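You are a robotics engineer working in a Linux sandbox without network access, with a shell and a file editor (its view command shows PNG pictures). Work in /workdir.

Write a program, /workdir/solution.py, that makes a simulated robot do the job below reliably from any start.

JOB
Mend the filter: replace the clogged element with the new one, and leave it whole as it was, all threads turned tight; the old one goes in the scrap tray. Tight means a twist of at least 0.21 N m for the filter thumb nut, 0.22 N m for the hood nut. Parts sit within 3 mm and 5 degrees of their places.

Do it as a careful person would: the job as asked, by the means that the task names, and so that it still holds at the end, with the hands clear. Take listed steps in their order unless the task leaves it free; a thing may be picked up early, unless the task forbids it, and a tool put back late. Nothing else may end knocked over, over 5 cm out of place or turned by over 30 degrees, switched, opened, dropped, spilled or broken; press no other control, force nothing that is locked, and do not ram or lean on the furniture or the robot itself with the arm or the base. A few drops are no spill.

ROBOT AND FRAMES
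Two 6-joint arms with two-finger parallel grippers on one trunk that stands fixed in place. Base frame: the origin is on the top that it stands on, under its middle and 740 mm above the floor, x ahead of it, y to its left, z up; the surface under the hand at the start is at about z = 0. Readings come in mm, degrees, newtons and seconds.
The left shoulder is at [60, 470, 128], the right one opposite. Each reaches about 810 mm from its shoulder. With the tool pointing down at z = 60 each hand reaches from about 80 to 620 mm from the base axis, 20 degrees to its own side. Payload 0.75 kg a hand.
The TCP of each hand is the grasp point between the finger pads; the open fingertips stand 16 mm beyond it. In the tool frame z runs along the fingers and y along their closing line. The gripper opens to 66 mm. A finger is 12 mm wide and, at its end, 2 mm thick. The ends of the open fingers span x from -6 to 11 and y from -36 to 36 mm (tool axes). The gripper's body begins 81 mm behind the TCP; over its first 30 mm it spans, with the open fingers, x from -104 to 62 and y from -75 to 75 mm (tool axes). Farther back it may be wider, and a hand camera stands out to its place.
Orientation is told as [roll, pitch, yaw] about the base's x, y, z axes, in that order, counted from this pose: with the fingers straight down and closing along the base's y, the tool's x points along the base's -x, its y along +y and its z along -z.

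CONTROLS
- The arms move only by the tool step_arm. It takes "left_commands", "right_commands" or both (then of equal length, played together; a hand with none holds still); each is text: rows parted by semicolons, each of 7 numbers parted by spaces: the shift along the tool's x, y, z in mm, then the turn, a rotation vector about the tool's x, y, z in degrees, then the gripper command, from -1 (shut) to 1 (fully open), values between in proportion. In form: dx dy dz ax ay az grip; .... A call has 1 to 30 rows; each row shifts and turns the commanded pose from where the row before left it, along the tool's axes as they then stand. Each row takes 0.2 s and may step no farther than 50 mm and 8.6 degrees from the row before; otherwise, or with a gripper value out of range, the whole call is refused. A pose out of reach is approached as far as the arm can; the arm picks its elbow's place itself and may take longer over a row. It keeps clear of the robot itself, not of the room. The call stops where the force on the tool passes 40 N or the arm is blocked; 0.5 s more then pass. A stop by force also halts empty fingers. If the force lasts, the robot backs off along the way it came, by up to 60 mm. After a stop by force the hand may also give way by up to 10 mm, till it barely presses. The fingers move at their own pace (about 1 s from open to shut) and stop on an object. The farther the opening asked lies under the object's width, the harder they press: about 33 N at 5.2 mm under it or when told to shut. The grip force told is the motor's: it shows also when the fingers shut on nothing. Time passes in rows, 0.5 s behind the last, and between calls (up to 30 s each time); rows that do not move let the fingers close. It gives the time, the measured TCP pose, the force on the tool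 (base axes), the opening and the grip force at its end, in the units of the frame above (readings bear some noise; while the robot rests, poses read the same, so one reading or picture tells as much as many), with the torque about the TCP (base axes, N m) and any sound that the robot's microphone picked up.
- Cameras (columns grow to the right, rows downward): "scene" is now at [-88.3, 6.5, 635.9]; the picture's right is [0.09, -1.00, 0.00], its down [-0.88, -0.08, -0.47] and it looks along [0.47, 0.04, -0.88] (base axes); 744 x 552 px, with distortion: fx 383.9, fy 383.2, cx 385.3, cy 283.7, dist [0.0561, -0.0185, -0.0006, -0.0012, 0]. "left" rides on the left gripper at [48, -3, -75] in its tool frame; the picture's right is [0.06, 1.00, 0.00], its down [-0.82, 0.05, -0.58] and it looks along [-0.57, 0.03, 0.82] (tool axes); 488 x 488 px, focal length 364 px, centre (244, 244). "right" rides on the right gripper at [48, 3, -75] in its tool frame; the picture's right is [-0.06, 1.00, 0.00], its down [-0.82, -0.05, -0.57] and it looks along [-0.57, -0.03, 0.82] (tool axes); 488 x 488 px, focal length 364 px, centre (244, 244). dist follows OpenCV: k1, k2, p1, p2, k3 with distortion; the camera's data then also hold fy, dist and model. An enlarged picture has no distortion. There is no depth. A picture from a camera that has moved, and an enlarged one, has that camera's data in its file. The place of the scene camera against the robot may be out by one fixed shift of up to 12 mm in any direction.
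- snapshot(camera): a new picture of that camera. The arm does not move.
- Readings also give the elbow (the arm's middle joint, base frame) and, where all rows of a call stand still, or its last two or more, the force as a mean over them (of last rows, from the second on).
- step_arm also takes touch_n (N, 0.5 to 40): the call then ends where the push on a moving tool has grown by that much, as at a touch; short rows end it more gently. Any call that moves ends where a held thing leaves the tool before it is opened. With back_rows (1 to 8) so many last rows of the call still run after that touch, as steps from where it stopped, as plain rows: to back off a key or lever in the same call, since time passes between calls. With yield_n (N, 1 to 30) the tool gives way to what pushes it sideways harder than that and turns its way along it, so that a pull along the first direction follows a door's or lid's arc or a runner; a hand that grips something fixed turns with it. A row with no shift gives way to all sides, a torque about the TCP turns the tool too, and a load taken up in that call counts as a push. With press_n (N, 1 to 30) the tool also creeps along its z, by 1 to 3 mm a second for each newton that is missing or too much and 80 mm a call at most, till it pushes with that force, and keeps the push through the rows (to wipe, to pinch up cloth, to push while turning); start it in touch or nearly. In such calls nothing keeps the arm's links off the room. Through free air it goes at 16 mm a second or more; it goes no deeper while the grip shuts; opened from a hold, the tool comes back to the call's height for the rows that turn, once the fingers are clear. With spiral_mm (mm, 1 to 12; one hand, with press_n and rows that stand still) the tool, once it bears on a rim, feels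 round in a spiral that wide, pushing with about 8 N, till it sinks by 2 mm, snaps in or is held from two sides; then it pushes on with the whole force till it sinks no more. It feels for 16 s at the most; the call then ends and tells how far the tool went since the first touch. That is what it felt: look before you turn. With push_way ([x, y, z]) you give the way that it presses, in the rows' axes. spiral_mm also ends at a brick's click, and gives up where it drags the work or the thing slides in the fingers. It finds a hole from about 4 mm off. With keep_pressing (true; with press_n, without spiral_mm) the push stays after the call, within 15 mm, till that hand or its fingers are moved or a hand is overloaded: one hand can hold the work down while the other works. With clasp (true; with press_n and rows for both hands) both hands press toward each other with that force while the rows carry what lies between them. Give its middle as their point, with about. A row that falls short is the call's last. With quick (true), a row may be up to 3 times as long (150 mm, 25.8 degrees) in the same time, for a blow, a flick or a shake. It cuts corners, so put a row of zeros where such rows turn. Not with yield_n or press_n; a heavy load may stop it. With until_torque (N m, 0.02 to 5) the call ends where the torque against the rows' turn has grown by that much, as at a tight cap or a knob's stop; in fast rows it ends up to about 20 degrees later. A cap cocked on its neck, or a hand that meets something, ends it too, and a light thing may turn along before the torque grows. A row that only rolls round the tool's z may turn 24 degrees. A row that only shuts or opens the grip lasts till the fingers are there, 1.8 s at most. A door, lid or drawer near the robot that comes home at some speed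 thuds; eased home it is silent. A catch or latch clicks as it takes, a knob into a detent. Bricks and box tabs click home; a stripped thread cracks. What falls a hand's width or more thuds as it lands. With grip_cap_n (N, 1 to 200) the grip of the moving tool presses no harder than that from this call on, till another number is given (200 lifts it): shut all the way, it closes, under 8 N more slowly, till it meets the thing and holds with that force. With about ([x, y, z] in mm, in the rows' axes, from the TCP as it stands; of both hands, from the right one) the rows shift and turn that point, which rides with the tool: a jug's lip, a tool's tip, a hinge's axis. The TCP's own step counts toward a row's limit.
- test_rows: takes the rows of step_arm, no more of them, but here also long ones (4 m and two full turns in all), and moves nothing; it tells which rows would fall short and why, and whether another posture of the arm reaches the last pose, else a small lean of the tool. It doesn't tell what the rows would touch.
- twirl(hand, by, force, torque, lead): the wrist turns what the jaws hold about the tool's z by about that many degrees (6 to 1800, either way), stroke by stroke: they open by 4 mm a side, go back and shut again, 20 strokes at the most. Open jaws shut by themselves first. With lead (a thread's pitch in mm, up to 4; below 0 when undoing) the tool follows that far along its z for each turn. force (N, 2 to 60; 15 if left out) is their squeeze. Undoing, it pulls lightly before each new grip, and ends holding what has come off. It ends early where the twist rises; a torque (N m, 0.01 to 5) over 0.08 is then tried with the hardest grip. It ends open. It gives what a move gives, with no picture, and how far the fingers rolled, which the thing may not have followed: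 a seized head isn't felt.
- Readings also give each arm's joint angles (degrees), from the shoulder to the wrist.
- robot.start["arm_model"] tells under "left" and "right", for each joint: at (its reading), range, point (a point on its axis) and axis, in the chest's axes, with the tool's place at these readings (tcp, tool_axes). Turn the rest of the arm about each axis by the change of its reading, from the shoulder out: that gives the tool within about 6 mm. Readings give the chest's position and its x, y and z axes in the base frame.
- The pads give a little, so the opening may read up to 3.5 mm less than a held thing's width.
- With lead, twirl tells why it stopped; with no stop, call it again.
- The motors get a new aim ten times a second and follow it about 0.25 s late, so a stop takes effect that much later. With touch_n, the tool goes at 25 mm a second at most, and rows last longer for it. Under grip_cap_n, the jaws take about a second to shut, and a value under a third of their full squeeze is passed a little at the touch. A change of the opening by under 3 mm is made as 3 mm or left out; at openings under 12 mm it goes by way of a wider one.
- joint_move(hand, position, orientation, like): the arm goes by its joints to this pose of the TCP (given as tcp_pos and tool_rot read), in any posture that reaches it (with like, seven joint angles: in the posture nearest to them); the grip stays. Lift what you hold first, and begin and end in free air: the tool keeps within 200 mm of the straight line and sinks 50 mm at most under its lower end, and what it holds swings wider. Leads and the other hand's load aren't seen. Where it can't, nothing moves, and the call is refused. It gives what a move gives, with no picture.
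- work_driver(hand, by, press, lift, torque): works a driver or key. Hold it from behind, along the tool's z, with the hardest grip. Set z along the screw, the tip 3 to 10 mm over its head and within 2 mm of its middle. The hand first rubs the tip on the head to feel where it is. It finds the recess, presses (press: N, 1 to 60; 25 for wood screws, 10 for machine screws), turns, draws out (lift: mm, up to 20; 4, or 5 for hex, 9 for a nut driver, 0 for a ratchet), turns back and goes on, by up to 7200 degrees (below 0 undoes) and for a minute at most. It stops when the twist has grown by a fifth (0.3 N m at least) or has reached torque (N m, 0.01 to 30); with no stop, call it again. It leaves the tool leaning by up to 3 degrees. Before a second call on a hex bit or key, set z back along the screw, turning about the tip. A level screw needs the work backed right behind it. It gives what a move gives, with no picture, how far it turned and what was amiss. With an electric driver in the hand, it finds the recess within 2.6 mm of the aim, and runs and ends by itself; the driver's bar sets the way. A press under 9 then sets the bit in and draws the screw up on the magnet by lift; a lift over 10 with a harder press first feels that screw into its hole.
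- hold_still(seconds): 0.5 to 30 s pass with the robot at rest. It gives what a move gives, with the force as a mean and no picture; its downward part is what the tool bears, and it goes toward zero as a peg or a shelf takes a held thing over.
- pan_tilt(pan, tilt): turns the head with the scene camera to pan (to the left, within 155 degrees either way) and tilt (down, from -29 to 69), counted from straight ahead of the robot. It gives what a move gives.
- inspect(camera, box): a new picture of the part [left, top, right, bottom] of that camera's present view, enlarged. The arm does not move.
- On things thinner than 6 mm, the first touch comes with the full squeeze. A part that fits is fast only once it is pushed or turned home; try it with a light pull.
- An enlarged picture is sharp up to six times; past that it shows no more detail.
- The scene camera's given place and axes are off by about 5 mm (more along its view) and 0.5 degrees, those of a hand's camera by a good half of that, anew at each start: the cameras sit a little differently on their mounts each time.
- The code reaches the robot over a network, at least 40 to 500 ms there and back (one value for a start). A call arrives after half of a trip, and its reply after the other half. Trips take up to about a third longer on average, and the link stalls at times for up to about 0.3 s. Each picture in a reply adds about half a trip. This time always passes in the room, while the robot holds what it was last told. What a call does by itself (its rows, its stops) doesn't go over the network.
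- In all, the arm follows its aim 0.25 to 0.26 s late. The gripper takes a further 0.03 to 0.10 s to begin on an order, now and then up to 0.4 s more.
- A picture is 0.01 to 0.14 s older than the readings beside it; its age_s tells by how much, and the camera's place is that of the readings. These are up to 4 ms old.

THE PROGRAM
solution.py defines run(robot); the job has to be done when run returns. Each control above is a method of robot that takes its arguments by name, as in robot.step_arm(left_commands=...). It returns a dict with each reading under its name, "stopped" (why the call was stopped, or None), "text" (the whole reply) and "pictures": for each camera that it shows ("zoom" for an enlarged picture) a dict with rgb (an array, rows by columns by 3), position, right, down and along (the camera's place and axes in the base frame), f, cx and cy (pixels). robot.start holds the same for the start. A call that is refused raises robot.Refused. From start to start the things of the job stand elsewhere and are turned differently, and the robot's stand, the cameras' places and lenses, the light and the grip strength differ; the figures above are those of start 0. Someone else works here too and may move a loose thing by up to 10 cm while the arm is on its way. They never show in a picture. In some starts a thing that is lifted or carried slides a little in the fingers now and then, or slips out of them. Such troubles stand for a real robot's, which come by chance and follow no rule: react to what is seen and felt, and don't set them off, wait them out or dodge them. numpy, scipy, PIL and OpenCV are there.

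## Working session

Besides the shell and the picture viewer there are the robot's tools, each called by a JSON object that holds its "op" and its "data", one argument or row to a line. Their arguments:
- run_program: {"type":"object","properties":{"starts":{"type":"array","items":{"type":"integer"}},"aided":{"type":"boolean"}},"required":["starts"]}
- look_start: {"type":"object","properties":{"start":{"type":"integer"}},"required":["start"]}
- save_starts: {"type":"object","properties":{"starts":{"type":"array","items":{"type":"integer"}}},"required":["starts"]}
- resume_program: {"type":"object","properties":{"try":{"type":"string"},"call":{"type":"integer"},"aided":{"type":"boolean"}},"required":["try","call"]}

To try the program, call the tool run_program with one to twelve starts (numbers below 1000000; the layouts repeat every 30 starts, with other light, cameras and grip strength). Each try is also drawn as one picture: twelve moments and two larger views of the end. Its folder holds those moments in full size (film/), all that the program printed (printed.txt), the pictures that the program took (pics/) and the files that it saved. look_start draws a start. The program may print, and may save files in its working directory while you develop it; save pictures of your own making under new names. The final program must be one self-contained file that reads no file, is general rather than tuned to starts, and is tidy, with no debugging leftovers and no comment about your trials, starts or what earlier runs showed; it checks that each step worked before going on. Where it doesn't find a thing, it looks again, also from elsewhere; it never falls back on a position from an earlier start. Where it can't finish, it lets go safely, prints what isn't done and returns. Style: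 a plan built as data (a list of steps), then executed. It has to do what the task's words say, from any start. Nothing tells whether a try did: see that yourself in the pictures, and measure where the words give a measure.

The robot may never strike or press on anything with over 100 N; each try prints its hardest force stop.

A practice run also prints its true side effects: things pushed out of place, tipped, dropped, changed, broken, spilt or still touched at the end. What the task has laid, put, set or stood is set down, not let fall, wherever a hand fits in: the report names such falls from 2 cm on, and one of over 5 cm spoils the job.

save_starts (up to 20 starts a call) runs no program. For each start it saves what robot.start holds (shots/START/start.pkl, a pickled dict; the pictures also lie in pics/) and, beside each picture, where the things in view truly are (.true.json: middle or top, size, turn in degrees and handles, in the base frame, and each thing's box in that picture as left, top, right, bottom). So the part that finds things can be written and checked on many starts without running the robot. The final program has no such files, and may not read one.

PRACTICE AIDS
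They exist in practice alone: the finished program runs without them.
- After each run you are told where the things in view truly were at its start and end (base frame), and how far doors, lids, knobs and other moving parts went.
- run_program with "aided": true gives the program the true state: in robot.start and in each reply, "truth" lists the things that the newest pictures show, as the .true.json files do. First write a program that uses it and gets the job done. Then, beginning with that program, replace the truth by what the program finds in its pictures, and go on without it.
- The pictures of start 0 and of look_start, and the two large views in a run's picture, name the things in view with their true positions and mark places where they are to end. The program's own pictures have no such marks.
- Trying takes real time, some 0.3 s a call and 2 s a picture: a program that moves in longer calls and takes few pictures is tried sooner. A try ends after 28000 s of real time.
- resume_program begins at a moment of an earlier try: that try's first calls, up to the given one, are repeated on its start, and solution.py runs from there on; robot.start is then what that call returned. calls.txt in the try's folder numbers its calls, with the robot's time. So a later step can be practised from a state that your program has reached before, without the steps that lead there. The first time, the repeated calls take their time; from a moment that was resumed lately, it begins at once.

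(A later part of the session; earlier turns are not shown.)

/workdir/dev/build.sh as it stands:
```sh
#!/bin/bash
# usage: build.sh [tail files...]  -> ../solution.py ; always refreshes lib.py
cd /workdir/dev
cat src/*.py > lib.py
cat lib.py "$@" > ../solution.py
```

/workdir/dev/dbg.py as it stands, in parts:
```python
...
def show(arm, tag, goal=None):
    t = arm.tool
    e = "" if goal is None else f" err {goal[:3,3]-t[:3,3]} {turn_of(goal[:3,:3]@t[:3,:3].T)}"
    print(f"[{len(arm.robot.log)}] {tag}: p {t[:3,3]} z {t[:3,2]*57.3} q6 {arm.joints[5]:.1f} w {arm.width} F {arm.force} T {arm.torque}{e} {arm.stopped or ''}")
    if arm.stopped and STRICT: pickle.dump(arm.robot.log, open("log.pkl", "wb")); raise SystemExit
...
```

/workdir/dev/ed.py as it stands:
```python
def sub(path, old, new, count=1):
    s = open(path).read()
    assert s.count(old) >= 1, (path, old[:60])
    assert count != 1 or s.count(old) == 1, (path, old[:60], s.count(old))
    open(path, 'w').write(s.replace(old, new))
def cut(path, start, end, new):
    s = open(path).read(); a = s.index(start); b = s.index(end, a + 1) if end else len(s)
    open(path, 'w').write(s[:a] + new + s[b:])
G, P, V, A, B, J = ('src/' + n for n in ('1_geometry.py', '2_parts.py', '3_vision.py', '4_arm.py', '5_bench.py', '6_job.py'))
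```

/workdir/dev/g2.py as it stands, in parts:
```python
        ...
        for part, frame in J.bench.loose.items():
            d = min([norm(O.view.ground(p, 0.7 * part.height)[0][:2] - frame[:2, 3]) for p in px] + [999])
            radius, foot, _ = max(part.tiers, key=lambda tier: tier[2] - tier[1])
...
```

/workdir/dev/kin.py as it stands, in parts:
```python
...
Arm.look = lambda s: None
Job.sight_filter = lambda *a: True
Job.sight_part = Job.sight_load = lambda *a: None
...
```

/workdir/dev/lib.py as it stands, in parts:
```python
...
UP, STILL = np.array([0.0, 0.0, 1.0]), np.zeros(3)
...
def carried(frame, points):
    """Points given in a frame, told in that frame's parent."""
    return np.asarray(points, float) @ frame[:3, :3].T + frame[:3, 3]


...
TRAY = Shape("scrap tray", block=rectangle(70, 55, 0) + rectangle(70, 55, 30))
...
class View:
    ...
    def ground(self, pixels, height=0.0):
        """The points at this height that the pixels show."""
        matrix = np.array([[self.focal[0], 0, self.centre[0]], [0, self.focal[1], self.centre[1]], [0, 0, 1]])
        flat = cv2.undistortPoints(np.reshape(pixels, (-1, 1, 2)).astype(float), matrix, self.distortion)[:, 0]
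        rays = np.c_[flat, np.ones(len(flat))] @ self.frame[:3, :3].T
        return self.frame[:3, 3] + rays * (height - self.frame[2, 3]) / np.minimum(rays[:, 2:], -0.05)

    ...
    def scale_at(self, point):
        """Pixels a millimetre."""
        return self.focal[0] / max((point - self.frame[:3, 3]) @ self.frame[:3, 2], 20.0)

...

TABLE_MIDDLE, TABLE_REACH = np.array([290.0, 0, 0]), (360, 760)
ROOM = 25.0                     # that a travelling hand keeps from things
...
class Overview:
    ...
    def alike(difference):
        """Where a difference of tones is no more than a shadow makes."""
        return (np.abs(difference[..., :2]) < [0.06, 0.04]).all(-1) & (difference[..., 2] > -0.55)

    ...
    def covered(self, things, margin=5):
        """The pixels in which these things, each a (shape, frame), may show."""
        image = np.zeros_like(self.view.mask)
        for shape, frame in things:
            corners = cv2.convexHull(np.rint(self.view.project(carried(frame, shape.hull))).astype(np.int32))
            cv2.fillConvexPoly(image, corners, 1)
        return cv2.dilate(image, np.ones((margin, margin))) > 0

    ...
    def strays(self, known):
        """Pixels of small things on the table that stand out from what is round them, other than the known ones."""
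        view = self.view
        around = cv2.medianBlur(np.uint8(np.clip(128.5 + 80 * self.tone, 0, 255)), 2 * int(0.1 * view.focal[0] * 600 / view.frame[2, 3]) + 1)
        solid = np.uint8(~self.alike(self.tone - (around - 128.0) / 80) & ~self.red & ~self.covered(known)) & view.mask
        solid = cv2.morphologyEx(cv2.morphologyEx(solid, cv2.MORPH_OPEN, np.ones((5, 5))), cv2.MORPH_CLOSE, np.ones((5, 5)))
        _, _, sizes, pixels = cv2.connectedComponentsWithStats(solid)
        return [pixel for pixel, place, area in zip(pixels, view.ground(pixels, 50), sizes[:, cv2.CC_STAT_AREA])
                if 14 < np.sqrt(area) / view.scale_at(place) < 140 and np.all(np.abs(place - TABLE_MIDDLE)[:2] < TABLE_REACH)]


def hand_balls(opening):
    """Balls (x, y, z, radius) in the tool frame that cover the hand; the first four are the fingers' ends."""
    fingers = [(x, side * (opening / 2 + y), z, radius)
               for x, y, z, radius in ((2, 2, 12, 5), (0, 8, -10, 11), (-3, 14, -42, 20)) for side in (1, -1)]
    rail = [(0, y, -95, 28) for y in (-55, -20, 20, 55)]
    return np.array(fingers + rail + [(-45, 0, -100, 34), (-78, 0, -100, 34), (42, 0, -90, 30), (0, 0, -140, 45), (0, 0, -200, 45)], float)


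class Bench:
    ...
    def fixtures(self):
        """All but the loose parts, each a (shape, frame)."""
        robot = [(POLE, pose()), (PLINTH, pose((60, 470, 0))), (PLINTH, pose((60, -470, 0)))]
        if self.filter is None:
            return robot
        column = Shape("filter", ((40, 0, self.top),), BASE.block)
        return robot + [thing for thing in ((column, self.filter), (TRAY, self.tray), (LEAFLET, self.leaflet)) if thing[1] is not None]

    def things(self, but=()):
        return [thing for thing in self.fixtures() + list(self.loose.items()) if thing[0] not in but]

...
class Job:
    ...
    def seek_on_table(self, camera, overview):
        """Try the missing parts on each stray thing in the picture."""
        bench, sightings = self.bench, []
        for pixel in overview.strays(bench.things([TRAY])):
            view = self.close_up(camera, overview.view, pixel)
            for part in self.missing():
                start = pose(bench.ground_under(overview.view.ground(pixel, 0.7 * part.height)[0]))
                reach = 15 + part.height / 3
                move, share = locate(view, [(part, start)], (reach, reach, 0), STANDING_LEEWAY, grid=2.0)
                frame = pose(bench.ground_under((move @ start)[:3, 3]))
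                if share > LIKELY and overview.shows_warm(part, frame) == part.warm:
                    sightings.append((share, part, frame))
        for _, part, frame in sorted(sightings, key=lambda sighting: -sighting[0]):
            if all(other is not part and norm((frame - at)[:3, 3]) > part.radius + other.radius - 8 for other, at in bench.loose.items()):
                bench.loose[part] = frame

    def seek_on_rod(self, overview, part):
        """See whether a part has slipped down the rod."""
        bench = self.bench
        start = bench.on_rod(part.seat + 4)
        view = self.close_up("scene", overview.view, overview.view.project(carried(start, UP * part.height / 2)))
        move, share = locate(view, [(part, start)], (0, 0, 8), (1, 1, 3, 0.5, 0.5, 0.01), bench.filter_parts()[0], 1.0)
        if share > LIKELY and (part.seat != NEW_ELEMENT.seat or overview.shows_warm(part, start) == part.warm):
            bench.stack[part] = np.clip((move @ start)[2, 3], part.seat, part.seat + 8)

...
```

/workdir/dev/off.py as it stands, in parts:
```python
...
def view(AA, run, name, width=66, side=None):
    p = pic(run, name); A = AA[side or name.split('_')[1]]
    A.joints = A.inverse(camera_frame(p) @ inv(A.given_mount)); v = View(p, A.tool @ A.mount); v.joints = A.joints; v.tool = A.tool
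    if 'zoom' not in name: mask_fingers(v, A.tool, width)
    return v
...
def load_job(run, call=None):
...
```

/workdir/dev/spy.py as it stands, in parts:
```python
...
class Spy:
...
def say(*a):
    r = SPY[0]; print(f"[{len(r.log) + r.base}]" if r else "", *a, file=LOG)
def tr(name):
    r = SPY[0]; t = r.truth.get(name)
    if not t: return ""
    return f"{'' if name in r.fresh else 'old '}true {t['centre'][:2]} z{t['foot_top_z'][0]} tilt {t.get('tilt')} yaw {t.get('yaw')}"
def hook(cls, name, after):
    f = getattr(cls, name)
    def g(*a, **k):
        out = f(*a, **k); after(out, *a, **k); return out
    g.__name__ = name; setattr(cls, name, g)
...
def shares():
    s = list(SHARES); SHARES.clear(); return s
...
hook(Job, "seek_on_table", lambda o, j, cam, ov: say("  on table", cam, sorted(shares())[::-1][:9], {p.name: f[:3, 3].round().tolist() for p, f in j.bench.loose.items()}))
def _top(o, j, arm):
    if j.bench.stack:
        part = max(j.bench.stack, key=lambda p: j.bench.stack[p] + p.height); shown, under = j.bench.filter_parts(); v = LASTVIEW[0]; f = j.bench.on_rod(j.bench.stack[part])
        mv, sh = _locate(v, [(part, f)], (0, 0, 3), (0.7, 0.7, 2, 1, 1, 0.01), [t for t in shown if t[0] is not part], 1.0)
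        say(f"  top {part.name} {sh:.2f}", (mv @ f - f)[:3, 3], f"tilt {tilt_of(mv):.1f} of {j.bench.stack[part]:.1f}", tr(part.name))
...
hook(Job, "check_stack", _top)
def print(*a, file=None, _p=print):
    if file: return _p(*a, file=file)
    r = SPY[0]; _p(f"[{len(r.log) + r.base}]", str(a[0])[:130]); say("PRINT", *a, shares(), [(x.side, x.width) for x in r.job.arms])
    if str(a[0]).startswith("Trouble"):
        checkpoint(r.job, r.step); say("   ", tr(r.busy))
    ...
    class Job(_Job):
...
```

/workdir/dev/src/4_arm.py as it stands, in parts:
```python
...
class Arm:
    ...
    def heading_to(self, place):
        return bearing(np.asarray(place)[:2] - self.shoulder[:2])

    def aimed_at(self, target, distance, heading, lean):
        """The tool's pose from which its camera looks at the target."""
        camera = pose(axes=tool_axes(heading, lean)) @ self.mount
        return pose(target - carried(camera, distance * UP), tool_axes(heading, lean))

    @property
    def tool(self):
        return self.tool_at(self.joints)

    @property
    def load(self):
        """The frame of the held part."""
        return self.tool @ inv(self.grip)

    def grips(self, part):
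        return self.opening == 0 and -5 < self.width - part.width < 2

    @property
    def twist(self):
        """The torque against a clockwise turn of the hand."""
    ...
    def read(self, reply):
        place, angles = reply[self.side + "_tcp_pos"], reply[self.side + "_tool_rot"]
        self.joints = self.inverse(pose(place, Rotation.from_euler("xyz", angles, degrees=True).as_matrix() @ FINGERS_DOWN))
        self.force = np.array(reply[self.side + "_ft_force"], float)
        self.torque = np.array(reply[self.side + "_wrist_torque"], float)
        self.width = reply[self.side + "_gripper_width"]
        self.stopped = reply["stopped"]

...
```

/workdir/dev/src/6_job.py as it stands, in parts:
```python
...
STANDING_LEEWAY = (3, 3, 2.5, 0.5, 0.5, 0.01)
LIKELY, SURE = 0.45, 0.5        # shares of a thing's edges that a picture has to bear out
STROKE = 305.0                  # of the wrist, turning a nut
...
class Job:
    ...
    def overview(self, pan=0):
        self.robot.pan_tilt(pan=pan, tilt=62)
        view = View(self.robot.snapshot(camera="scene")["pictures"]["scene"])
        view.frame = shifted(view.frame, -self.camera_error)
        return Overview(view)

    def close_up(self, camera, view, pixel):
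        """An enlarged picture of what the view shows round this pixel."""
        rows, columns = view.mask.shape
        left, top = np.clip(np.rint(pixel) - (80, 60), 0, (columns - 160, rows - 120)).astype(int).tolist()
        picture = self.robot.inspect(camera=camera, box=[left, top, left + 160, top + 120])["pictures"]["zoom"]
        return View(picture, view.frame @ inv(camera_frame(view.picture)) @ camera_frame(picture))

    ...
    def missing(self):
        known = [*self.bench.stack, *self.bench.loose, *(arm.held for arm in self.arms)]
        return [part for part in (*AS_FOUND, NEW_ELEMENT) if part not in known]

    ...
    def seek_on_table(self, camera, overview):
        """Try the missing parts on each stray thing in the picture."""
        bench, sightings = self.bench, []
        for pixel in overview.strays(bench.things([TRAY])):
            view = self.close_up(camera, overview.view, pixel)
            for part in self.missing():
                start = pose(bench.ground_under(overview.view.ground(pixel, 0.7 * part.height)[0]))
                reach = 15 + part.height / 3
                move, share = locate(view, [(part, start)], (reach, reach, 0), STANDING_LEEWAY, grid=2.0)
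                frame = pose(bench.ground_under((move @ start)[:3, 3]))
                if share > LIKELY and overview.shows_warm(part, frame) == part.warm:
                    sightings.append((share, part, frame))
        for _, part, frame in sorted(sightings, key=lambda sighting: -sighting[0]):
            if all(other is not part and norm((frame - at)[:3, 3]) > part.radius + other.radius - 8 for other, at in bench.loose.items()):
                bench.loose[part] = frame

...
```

```bash
cd /workdir/dev && cat > g1.py <<'EOF'
from off import *
ims = []
for run, call in (('028_start24', 456), ('028_start25', 412), ('028_start26', 785), ('028_start3', 796), ('028_start12', 909), ('028_start18', 798)):
    J = load_job(run, call); O = J.bench.overview; v = view = O.view
    known = [t for t in J.bench.fixtures() if t[0] is not TRAY]
    around = cv2.medianBlur(np.uint8(np.clip(128.5 + 80 * O.tone, 0, 255)), 2 * int(0.1 * view.focal[0] * 600 / view.frame[2, 3]) + 1)
    solid = np.uint8(~O.alike(O.tone - (around - 128.0) / 80) & ~O.red & ~O.covered(known)) & view.mask
    im = v.rgb.astype(np.uint8).copy(); im[solid > 0] = im[solid > 0] // 2 + np.array([0, 0, 127], np.uint8)
    for p in O.strays(known): cv2.drawMarker(im, tuple(int(x) for x in p), (0, 255, 0), 0, 12, 2)
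    ims += [im[80:420]]
W = Image.new('RGB', (744 * 2, 340 * 3))
for i, im in enumerate(ims): W.paste(Image.fromarray(im), (i % 2 * 744, i // 2 * 340))
W.save('m.png')
EOF
python3 g1.py
```

```text
(no output)
```

View /workdir/dev/m.png

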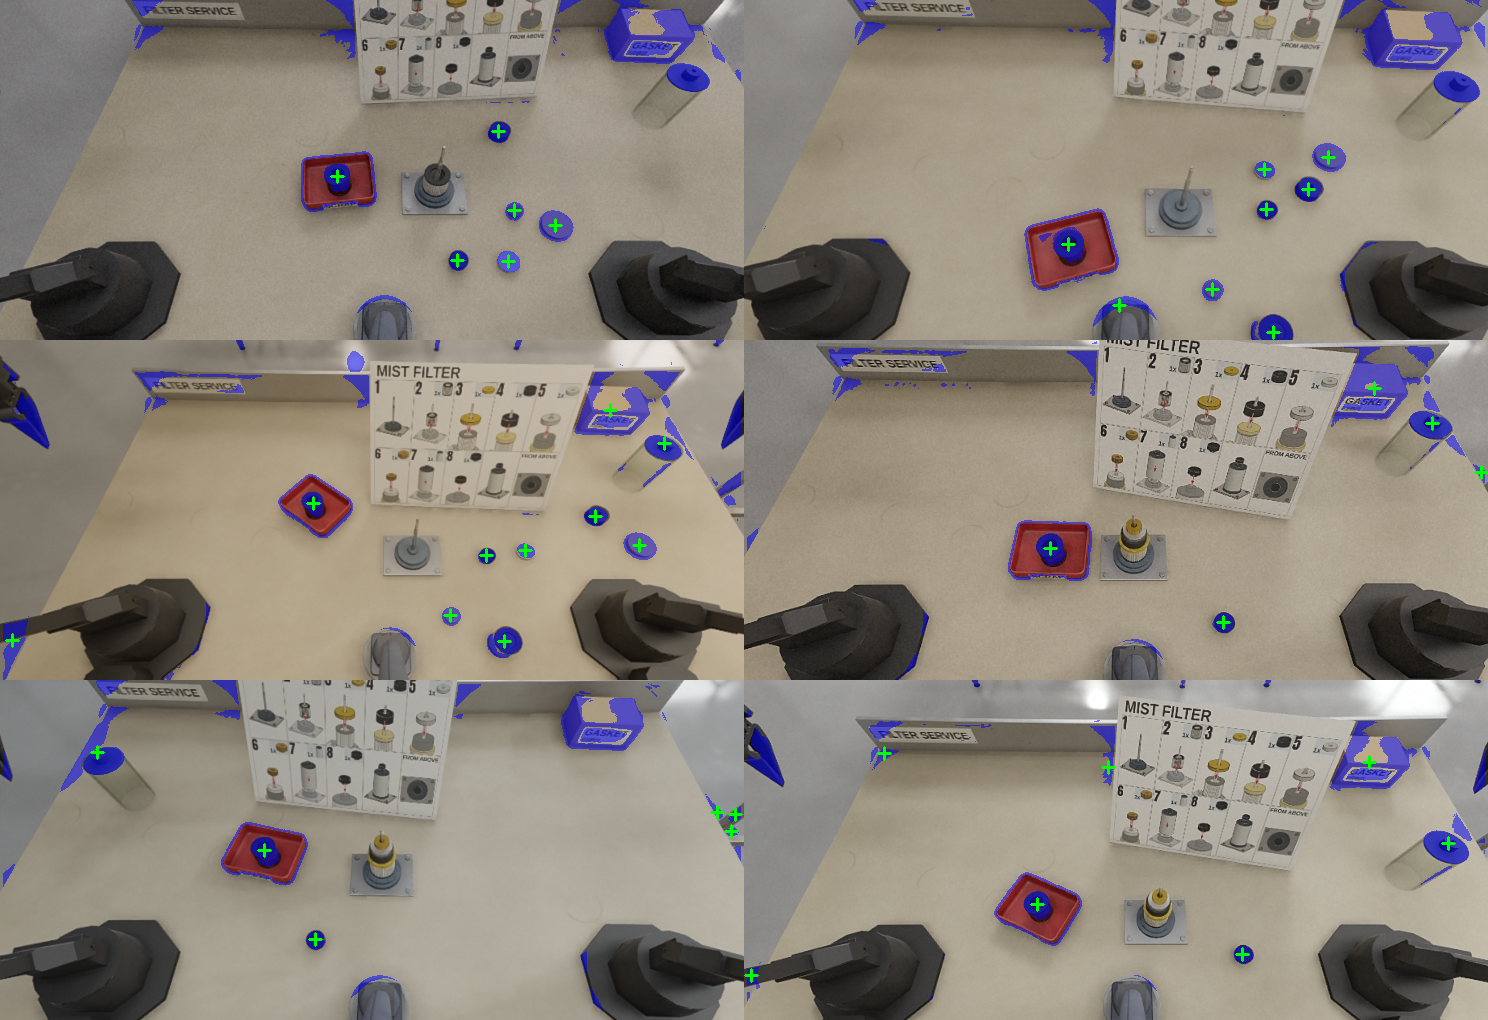

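```bash
cd /workdir/dev && python3 - <<'EOF'
from ed import *
sub(B, "view.ground(pixels, 50)", "view.ground(pixels, 110)")
sub(B, "(360, 760)", "(360, 720)")
sub(J, "overview.view.ground(pixel, 0.7 * part.height)[0]", "overview.view.ground(pixel, part.middle)[0]")
sub(J, "carried(start, UP * part.height / 2)", "carried(start, UP * part.middle)")
sub(P, '''    @property
    def radius(self):''', '''    @property
    def middle(self):
        """The height round which its tiers show."""
        return np.mean(np.array(self.tiers)[:, 1:])

    @property
    def radius(self):''')
sub('g2.py', '0.7 * part.height', 'part.middle')
sub('kin.py', "Job.sight_filter = lambda *a: True", "Job.sight_filter = Job.check_stack = lambda *a: True")
s = open('spy.py').read(); a = s.index('def _top('); b = s.index('def print(')
s = s[:a] + '''def _top(o, j, arm):
    part = list(j.bench.stack)[-1]; say(f"  top {part.name}", shares()[-1:], f"z {j.bench.stack[part]:.1f}", tr(part.name))
hook(Job, "check_stack", _top)
''' + s[b:]
open('spy.py', 'w').write(s)
EOF
./build.sh spy.py; python3 g2.py 028 | grep filh | grep -o "start[0-9]* [0-9]*\|filh [0-9]*" | paste - - ; python3 kin.py 2>&1 | sed 's/([-0-9,]*)//g' | cut -c1-175
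```

```text
start24 456	filh 104
start25 412	filh 175
start26 438	filh 10
start26 653	filh 7
start26 785	filh 60
0 [270.   0.] [ 269. -170.] hoodn:r0 filth:r28 thumn:r0 clamd:r0 charc:r0 baffd:r0 cloge:l28 newe:r28 baffd:r0 filth:r28 hoodn:r0 gap 14 rows 3131 4s
1 [ 270. -150.] [ 296. -308.] hoodn:r0 filth:r20 thumn:r0 clamd:r0 charc:r0 baffd:r0 cloge:l42 newe:r28 baffd:r0 filth:r20 hoodn:r0 gap 15 rows 3152 4s
2 [270. -50.] [376.  14.] hoodn:r0 filth:r20 thumn:r0 clamd:r0 charc:r0 baffd:r0 cloge:r28 newe:l28 baffd:r0 filth:r20 hoodn:r0 gap 15 rows 3039 4s
3 [220.   0.] [ 164. -207.] hoodn:r0 filth:r28 thumn:r0 clamd:r0 charc:r0 baffd:r0 cloge:l28 newe:r28 baffd:r0 filth:r28 hoodn:r0 gap 14 rows 3256 5s
4 [270. -50.] [ 357. -164.] hoodn:r0 filth:r20 thumn:r0 clamd:r0 charc:r0 baffd:r0 cloge:l28 newe:r28 baffd:r0 filth:r20 hoodn:r0 gap 15 rows 3055 4s
5 [270. -50.] [ 261. -258.] hoodn:r0 filth:r20 thumn:r0 clamd:r0 charc:r0 baffd:r0 cloge:l28 newe:r28 baffd:r0 filth:r20 hoodn:r0 gap 15 rows 3073 3s
6 [220.   0.] [ 130. -123.] hoodn:r0 filth:r28 thumn:r0 clamd:r0 charc:r0 baffd:r0 cloge:l28 newe:r28 baffd:r0 filth:r28 hoodn:r0 gap 15 rows 3143 4s
7 [170. -50.] [ 123. -226.] hoodn:r0 filth:r20 thumn:r0 clamd:r0 charc:r0 baffd:r0 cloge:l28 newe:r28 baffd:r0 filth:r20 hoodn:r0 gap 15 rows 3164 4s
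8 [270. -50.] [ 475. -133.] hoodn:r0 filth:r20 thumn:r0 clamd:r0 charc:r0 baffd:r0 cloge:l28 newe:r28 baffd:r0 filth:r20 hoodn:r0 gap 15 rows 3039 4s
9 [220.   0.] [ 121. -171.] hoodn:r0 filth:r28 thumn:r0 clamd:r0 charc:r0 baffd:r0 cloge:l28 newe:r28 baffd:r0 filth:r28 hoodn:r0 gap 15 rows 3211 4s
10 [270. -50.] [ 296. -173.] hoodn:r0 filth:r20 thumn:r0 clamd:r0 charc:r0 baffd:r0 cloge:l28 newe:r28 baffd:r0 filth:r20 hoodn:r0 gap 15 rows 3053 4s
11 [270. -50.] [ 104. -137.] hoodn:r0 filth:r20 thumn:r0 clamd:r0 charc:r0 baffd:r0 cloge:l28 newe:r28 baffd:r0 filth:r20 hoodn:r0 gap 15 rows 3033 3s
12 [270.   0.] [127.  39.] hoodn:r0 filth:r28 thumn:r0 clamd:r0 charc:r0 baffd:r0 cloge:l28 newe:r28 baffd:r0 filth:r28 hoodn:r0 gap 14 rows 3169 4s
13 [270.  50.] [184. 143.] hoodn:l0 filth:l20 thumn:l0 clamd:l0 charc:l0 baffd:l0 cloge:l28 newe:l28 baffd:l0 filth:l20 hoodn:l0 gap 15 rows 3097 4s
14 [ 270. -100.] [ 363. -256.] hoodn:r0 filth:r20 thumn:r0 clamd:r0 charc:r0 baffd:r0 cloge:l35 newe:r28 baffd:r0 filth:r20 hoodn:r0 gap 15 rows 3083 3s
15 [ 270. -100.] [ 327. -244.] hoodn:r0 filth:r20 thumn:r0 clamd:r0 charc:r0 baffd:r0 cloge:l35 newe:r28 baffd:r0 filth:r20 hoodn:r0 gap 15 rows 3083 4s
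16 [ 170. -100.] [ 181. -257.] hoodn:r0 filth:r20 thumn:r0 clamd:r0 charc:r0 baffd:r0 cloge:l28 newe:r28 baffd:r0 filth:r20 hoodn:r0 gap 15 rows 3401 4s
17 [170. -50.] [ 177. -243.] hoodn:r0 filth:r20 thumn:r0 clamd:r0 charc:r0 baffd:r0 cloge:l28 newe:r28 baffd:r0 filth:r20 hoodn:r0 gap 15 rows 3287 5s
18 [170. -50.] [ 184. -177.] hoodn:r0 filth:r20 thumn:r0 clamd:r0 charc:r0 baffd:r0 cloge:l28 newe:r28 baffd:r0 filth:r20 hoodn:r0 gap 15 rows 3254 5s
19 [220.   0.] [ 170. -128.] hoodn:r0 filth:r28 thumn:r0 clamd:r0 charc:r0 baffd:r0 cloge:l28 newe:r28 baffd:r0 filth:r28 hoodn:r0 gap 15 rows 3149 4s
20 [170.   0.] [ 201. -153.] hoodn:r0 filth:r20 thumn:r0 clamd:r0 charc:r0 baffd:r0 cloge:l28 newe:r28 baffd:r0 filth:r20 hoodn:r0 gap 15 rows 3155 4s
21 [ 270. -100.] [ 148. -297.] hoodn:r0 filth:r20 thumn:r0 clamd:r0 charc:r0 baffd:r0 cloge:l35 newe:r28 baffd:r0 filth:r20 hoodn:r0 gap 15 rows 3107 4s
22 [170.   0.] [ 215. -162.] hoodn:r0 filth:r20 thumn:r0 clamd:r0 charc:r0 baffd:r0 cloge:l28 newe:r28 baffd:r0 filth:r20 hoodn:r0 gap 14 rows 3155 4s
23 [ 270. -100.] [ 189. -320.] hoodn:r0 filth:r20 thumn:r0 clamd:r0 charc:r0 baffd:r0 cloge:l35 newe:r28 baffd:r0 filth:r20 hoodn:r0 gap 15 rows 3179 4s
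24 [ 270. -100.] [ 320. -257.] hoodn:r0 filth:r20 thumn:r0 clamd:r0 charc:r0 baffd:r0 cloge:l35 newe:r28 baffd:r0 filth:r20 hoodn:r0 gap 15 rows 3101 4s
25 [ 220. -100.] [  76. -226.] hoodn:r0 filth:r20 thumn:r0 clamd:r0 charc:r0 baffd:r0 cloge:l35 newe:r28 baffd:r0 filth:r20 hoodn:r0 gap 15 rows 3115 3s
26 [220. -50.] [ 110. -205.] hoodn:r0 filth:r20 thumn:r0 clamd:r0 charc:r0 baffd:r0 cloge:l28 newe:r28 baffd:r0 filth:r20 hoodn:r0 gap 15 rows 3229 3s
27 [270.  50.] [ 230. -144.] hoodn:l0 filth:l20 thumn:l0 clamd:l0 charc:l0 baffd:l0 cloge:l28 newe:r28 baffd:l0 filth:l20 hoodn:l0 gap 15 rows 3091 3s
28 [270.   0.] [ 284. -148.] hoodn:r0 filth:r28 thumn:r0 clamd:r0 charc:r0 baffd:r0 cloge:l28 newe:r28 baffd:r0 filth:r28 hoodn:r0 gap 14 rows 3135 3s
29 [270.  50.] [177. -83.] hoodn:l0 filth:l20 thumn:l0 clamd:l0 charc:l0 baffd:l0 cloge:l28 newe:l28 baffd:l0 filth:l20 hoodn:l0 gap 15 rows 3077 3s
```

```bash
cd /workdir/dev && python3 - <<'EOF'
from ed import *
cut(B, '''        around = cv2.medianBlur(''', '\n\ndef hand_balls', '''        around = cv2.medianBlur(np.uint8(np.clip(128.5 + 80 * self.tone, 0, 255)), 2 * int(60 * view.focal[0] / view.frame[2, 3]) + 1)
        difference, found = self.tone - (around - 128.0) / 80, []
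        for odd in (~self.alike(difference), difference[..., 2] < -0.6):
            solid = cv2.morphologyEx(np.uint8(odd & ~self.red & ~self.covered(known)) & view.mask, cv2.MORPH_OPEN, np.ones((5, 5)))
            _, _, sizes, pixels = cv2.connectedComponentsWithStats(solid)
            found += [pixel for pixel, place, area in zip(pixels, view.ground(pixels, 110), sizes[:, cv2.CC_STAT_AREA])
                      if 12 < np.sqrt(area) / view.scale_at(place) < 120 and np.all(np.abs(place - TABLE_MIDDLE)[:2] < TABLE_REACH)
                      and all(norm(pixel - other) > 12 * view.scale_at(place) for other in found)]
        return found
''')
EOF
./build.sh spy.py; python3 g2.py 028 | cut -c1-150 | awk 'NF>5 || /newe/' | head -40
```

```text
start11 41 18 newe 7/0.00
start12 39 14 newe 7/0.00
start12 348 17 hoon 1/0.00 newe 6/0.00 thun 77/0.00
start12 909 17 cloe 7/0.76 hoon 0/0.00
start12 1007 17 cloe 7/0.76 hoon 0/0.00
start12 1090 12 hoon 0/0.00 cloe 8/0.82
start18 39 11 newe 10/0.00
start18 585 13 hoon 0/0.00 thun 2/1.00 cloe 8/0.59
start18 798 13 hoon 0/0.00 cloe 8/0.59
start18 900 12 hoon 0/0.00 cloe 8/0.59
start18 975 12 hoon 0/0.00 cloe 8/0.59
start21 41 9 newe 11/0.00
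start22 42 19 newe 11/0.00
start23 41 12 newe 13/0.00
start24 39 12 newe 16/0.00
start24 456 17 chac 2/0.00 thun 1/1.00 hoon 0/0.00 cloe 11/0.65 filh 5/0.00 clad 2/0.00
start25 41 7 newe 9/0.00
start25 412 16 bafd 1/1.00 thun 0/1.00 chac 2/0.00 hoon 1/0.00 cloe 11/0.53 filh 7/0.00 clad 4/0.00
start26 39 15 newe 1/0.00
start26 332 17 hoon 2/0.00 newe 0/0.00 thun 94/0.00
start26 438 19 chac 3/0.00 thun 1/1.00 hoon 2/0.00 newe 2/0.00 filh 7/0.00 clad 3/0.00 bafd 103/0.00
start26 479 38 chac 5/0.00 bafd 1/1.00 thun 0/1.00
start26 566 20 bafd 0/1.00 chac 4/0.00 thun 1/1.00 hoon 0/0.00 newe 2/0.00 clad 3/0.00 cloe 87/0.00
start26 653 17 bafd 0/1.00 chac 4/0.00 thun 0/1.00 hoon 2/0.00 newe 3/0.00 filh 7/0.00 clad 3/0.00 cloe 401/1.00
start26 785 22 chac 3/0.00 bafd 1/1.00 thun 0/1.00 cloe 10/0.73 hoon 2/0.00 clad 3/0.00 filh 60/0.00
start26 1195 18 cloe 10/0.73 hoon 1/0.00
start26 1364 14 hoon 2/0.00 cloe 10/0.80
start27 42 12 newe 12/0.00
start3 39 10 newe 11/0.00
start3 796 13 hoon 1/0.00 cloe 7/0.67
start3 863 13 hoon 0/0.00 cloe 7/0.67
start7 40 12 newe 10/0.00
start7 356 18 thun 1/1.00 hoon 1/0.00 newe 10/0.00 clad 82/0.00
start7 830 18 hoon 1/0.00 cloe 9/0.73
start7 922 18 hoon 0/0.00 cloe 9/0.71
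start7 1017 15 hoon 1/0.00 cloe 10/0.71
start7 1112 10 hoon 1/0.00 cloe 11/0.69
```

```bash
cd /workdir/dev && python3 - <<'EOF'
from ed import *
cut(B, '''            found += [pixel''', '        return found', '''            for pixel, place, (_, _, *box, area) in zip(pixels, view.ground(pixels, 110), sizes):
                scale, on_table = view.scale_at(place), np.all(np.abs(place - TABLE_MIDDLE)[:2] < TABLE_REACH)
                if on_table and max(12 * scale, 0.58 * max(box)) < np.sqrt(area) < 120 * scale:
                    if all(norm(pixel - other) > 12 * scale for other in found):
                        found.append(pixel)
''')
EOF
./build.sh spy.py; python3 g2.py 028 | cut -c1-150 | awk 'NF>7 || /newe/' | head -40
```

```text
start11 41 14 newe 7/0.00
start12 39 11 newe 7/0.00
start12 348 13 hoon 1/0.00 newe 6/0.00 thun 77/0.00
start18 39 9 newe 10/0.00
start18 585 10 hoon 0/0.00 thun 2/1.00 cloe 8/0.59
start21 41 7 newe 11/0.00
start22 42 19 newe 11/0.00
start23 41 10 newe 13/0.00
start24 39 11 newe 16/0.00
start24 456 17 chac 2/0.00 thun 1/1.00 hoon 0/0.00 cloe 11/0.65 filh 5/0.00 clad 2/0.00
start25 41 6 newe 9/0.00
start25 412 13 bafd 1/1.00 thun 0/1.00 chac 2/0.00 hoon 1/0.00 cloe 11/0.53 filh 7/0.00 clad 4/0.00
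start26 39 12 newe 1/0.00
start26 332 14 hoon 2/0.00 newe 0/0.00 thun 94/0.00
start26 438 16 chac 3/0.00 thun 1/1.00 hoon 2/0.00 newe 2/0.00 filh 7/0.00 clad 3/0.00 bafd 103/0.00
start26 479 32 chac 5/0.00 bafd 1/1.00 thun 0/1.00
start26 566 17 bafd 0/1.00 chac 4/0.00 thun 1/1.00 hoon 0/0.00 newe 2/0.00 clad 3/0.00 cloe 87/0.00
start26 653 15 bafd 0/1.00 chac 4/0.00 thun 0/1.00 hoon 2/0.00 newe 3/0.00 filh 7/0.00 clad 3/0.00 cloe 401/1.00
start26 785 20 chac 3/0.00 bafd 1/1.00 thun 0/1.00 cloe 10/0.73 hoon 2/0.00 clad 3/0.00 filh 60/0.00
start27 42 10 newe 12/0.00
start3 39 9 newe 11/0.00
start7 40 9 newe 10/0.00
start7 356 16 thun 1/1.00 hoon 1/0.00 newe 10/0.00 clad 82/0.00
```

```bash
cd /workdir/dev && sed -i "s/^for run, call in .*/for run, call in (('028_start22', 42), ('028_start26', 39), ('028_start11', 41), ('028_start24', 39)):/; s/im\[80:420\]/im/; s/340 \* 3/552 * 2/; s/\/\/ 2 \* 340/\/\/ 2 * 552/" g1.py && python3 g1.py
```

```text
(no output)
```

View /workdir/dev/m.png

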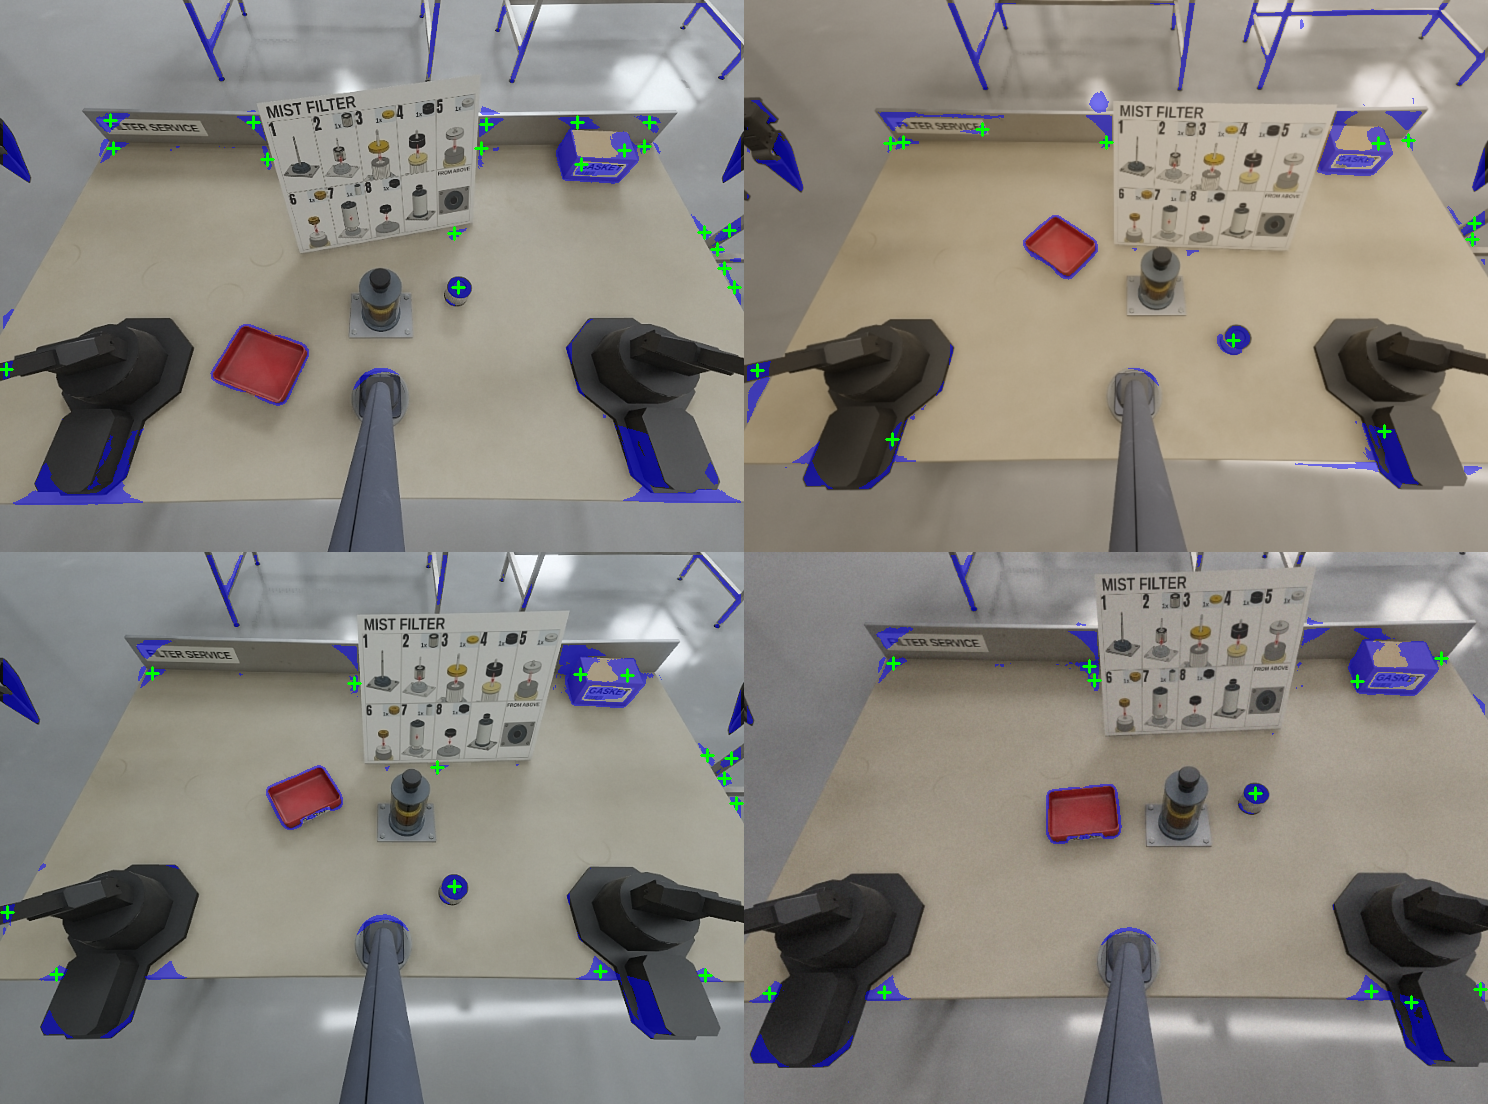

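```bash
cd /workdir/dev && python3 - <<'EOF'
from ed import *
sub(B, "        return found\n", "        return sorted(found, key=lambda pixel: norm(view.ground(pixel)[0] - TABLE_MIDDLE))\n")
sub(J, '''        for pixel in overview.strays(bench.things([TRAY])):
            view = self.close_up(camera, overview.view, pixel)
            for part in self.missing():
''', '''        for pixel in overview.strays(bench.things([TRAY])):
            plain = [part for share, part, _ in sightings if share > PLAIN]
            wanted = [part for part in self.missing() if part not in plain]
            if not wanted:
                break
            view = self.close_up(camera, overview.view, pixel)
            for part in wanted:
''')
sub(J, "LIKELY, SURE = 0.45, 0.5        # shares of a thing's edges that a picture has to bear out", "SURE, PLAIN = 0.45, 0.65        # shares of a thing's edges that a picture bears out")
sub(J, "LIKELY", "SURE", 0)
EOF
./build.sh spy.py; python3 -c "import lib"; grep -n "SURE" src/6_job.py | cut -c1-140
```

```text
7:SURE, PLAIN = 0.45, 0.65        # shares of a thing's edges that a picture bears out
66:            if share > SURE:
107:                if share > SURE and overview.shows_warm(part, frame) == part.warm:
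119:        if share > SURE and (part.seat != NEW_ELEMENT.seat or overview.shows_warm(part, start) == part.warm):
137:        return arm.calibrate(view, shown, under + ([(arm.held, arm.load)] if arm.held else []), reach, SURE) >= SURE
144:        if share < SURE:
156:            if share > SURE:
204:        if share < SURE or not part.pitch and (self.bench.stack[part] > part.seat + 3 or tilt_of(move) > 4):
```

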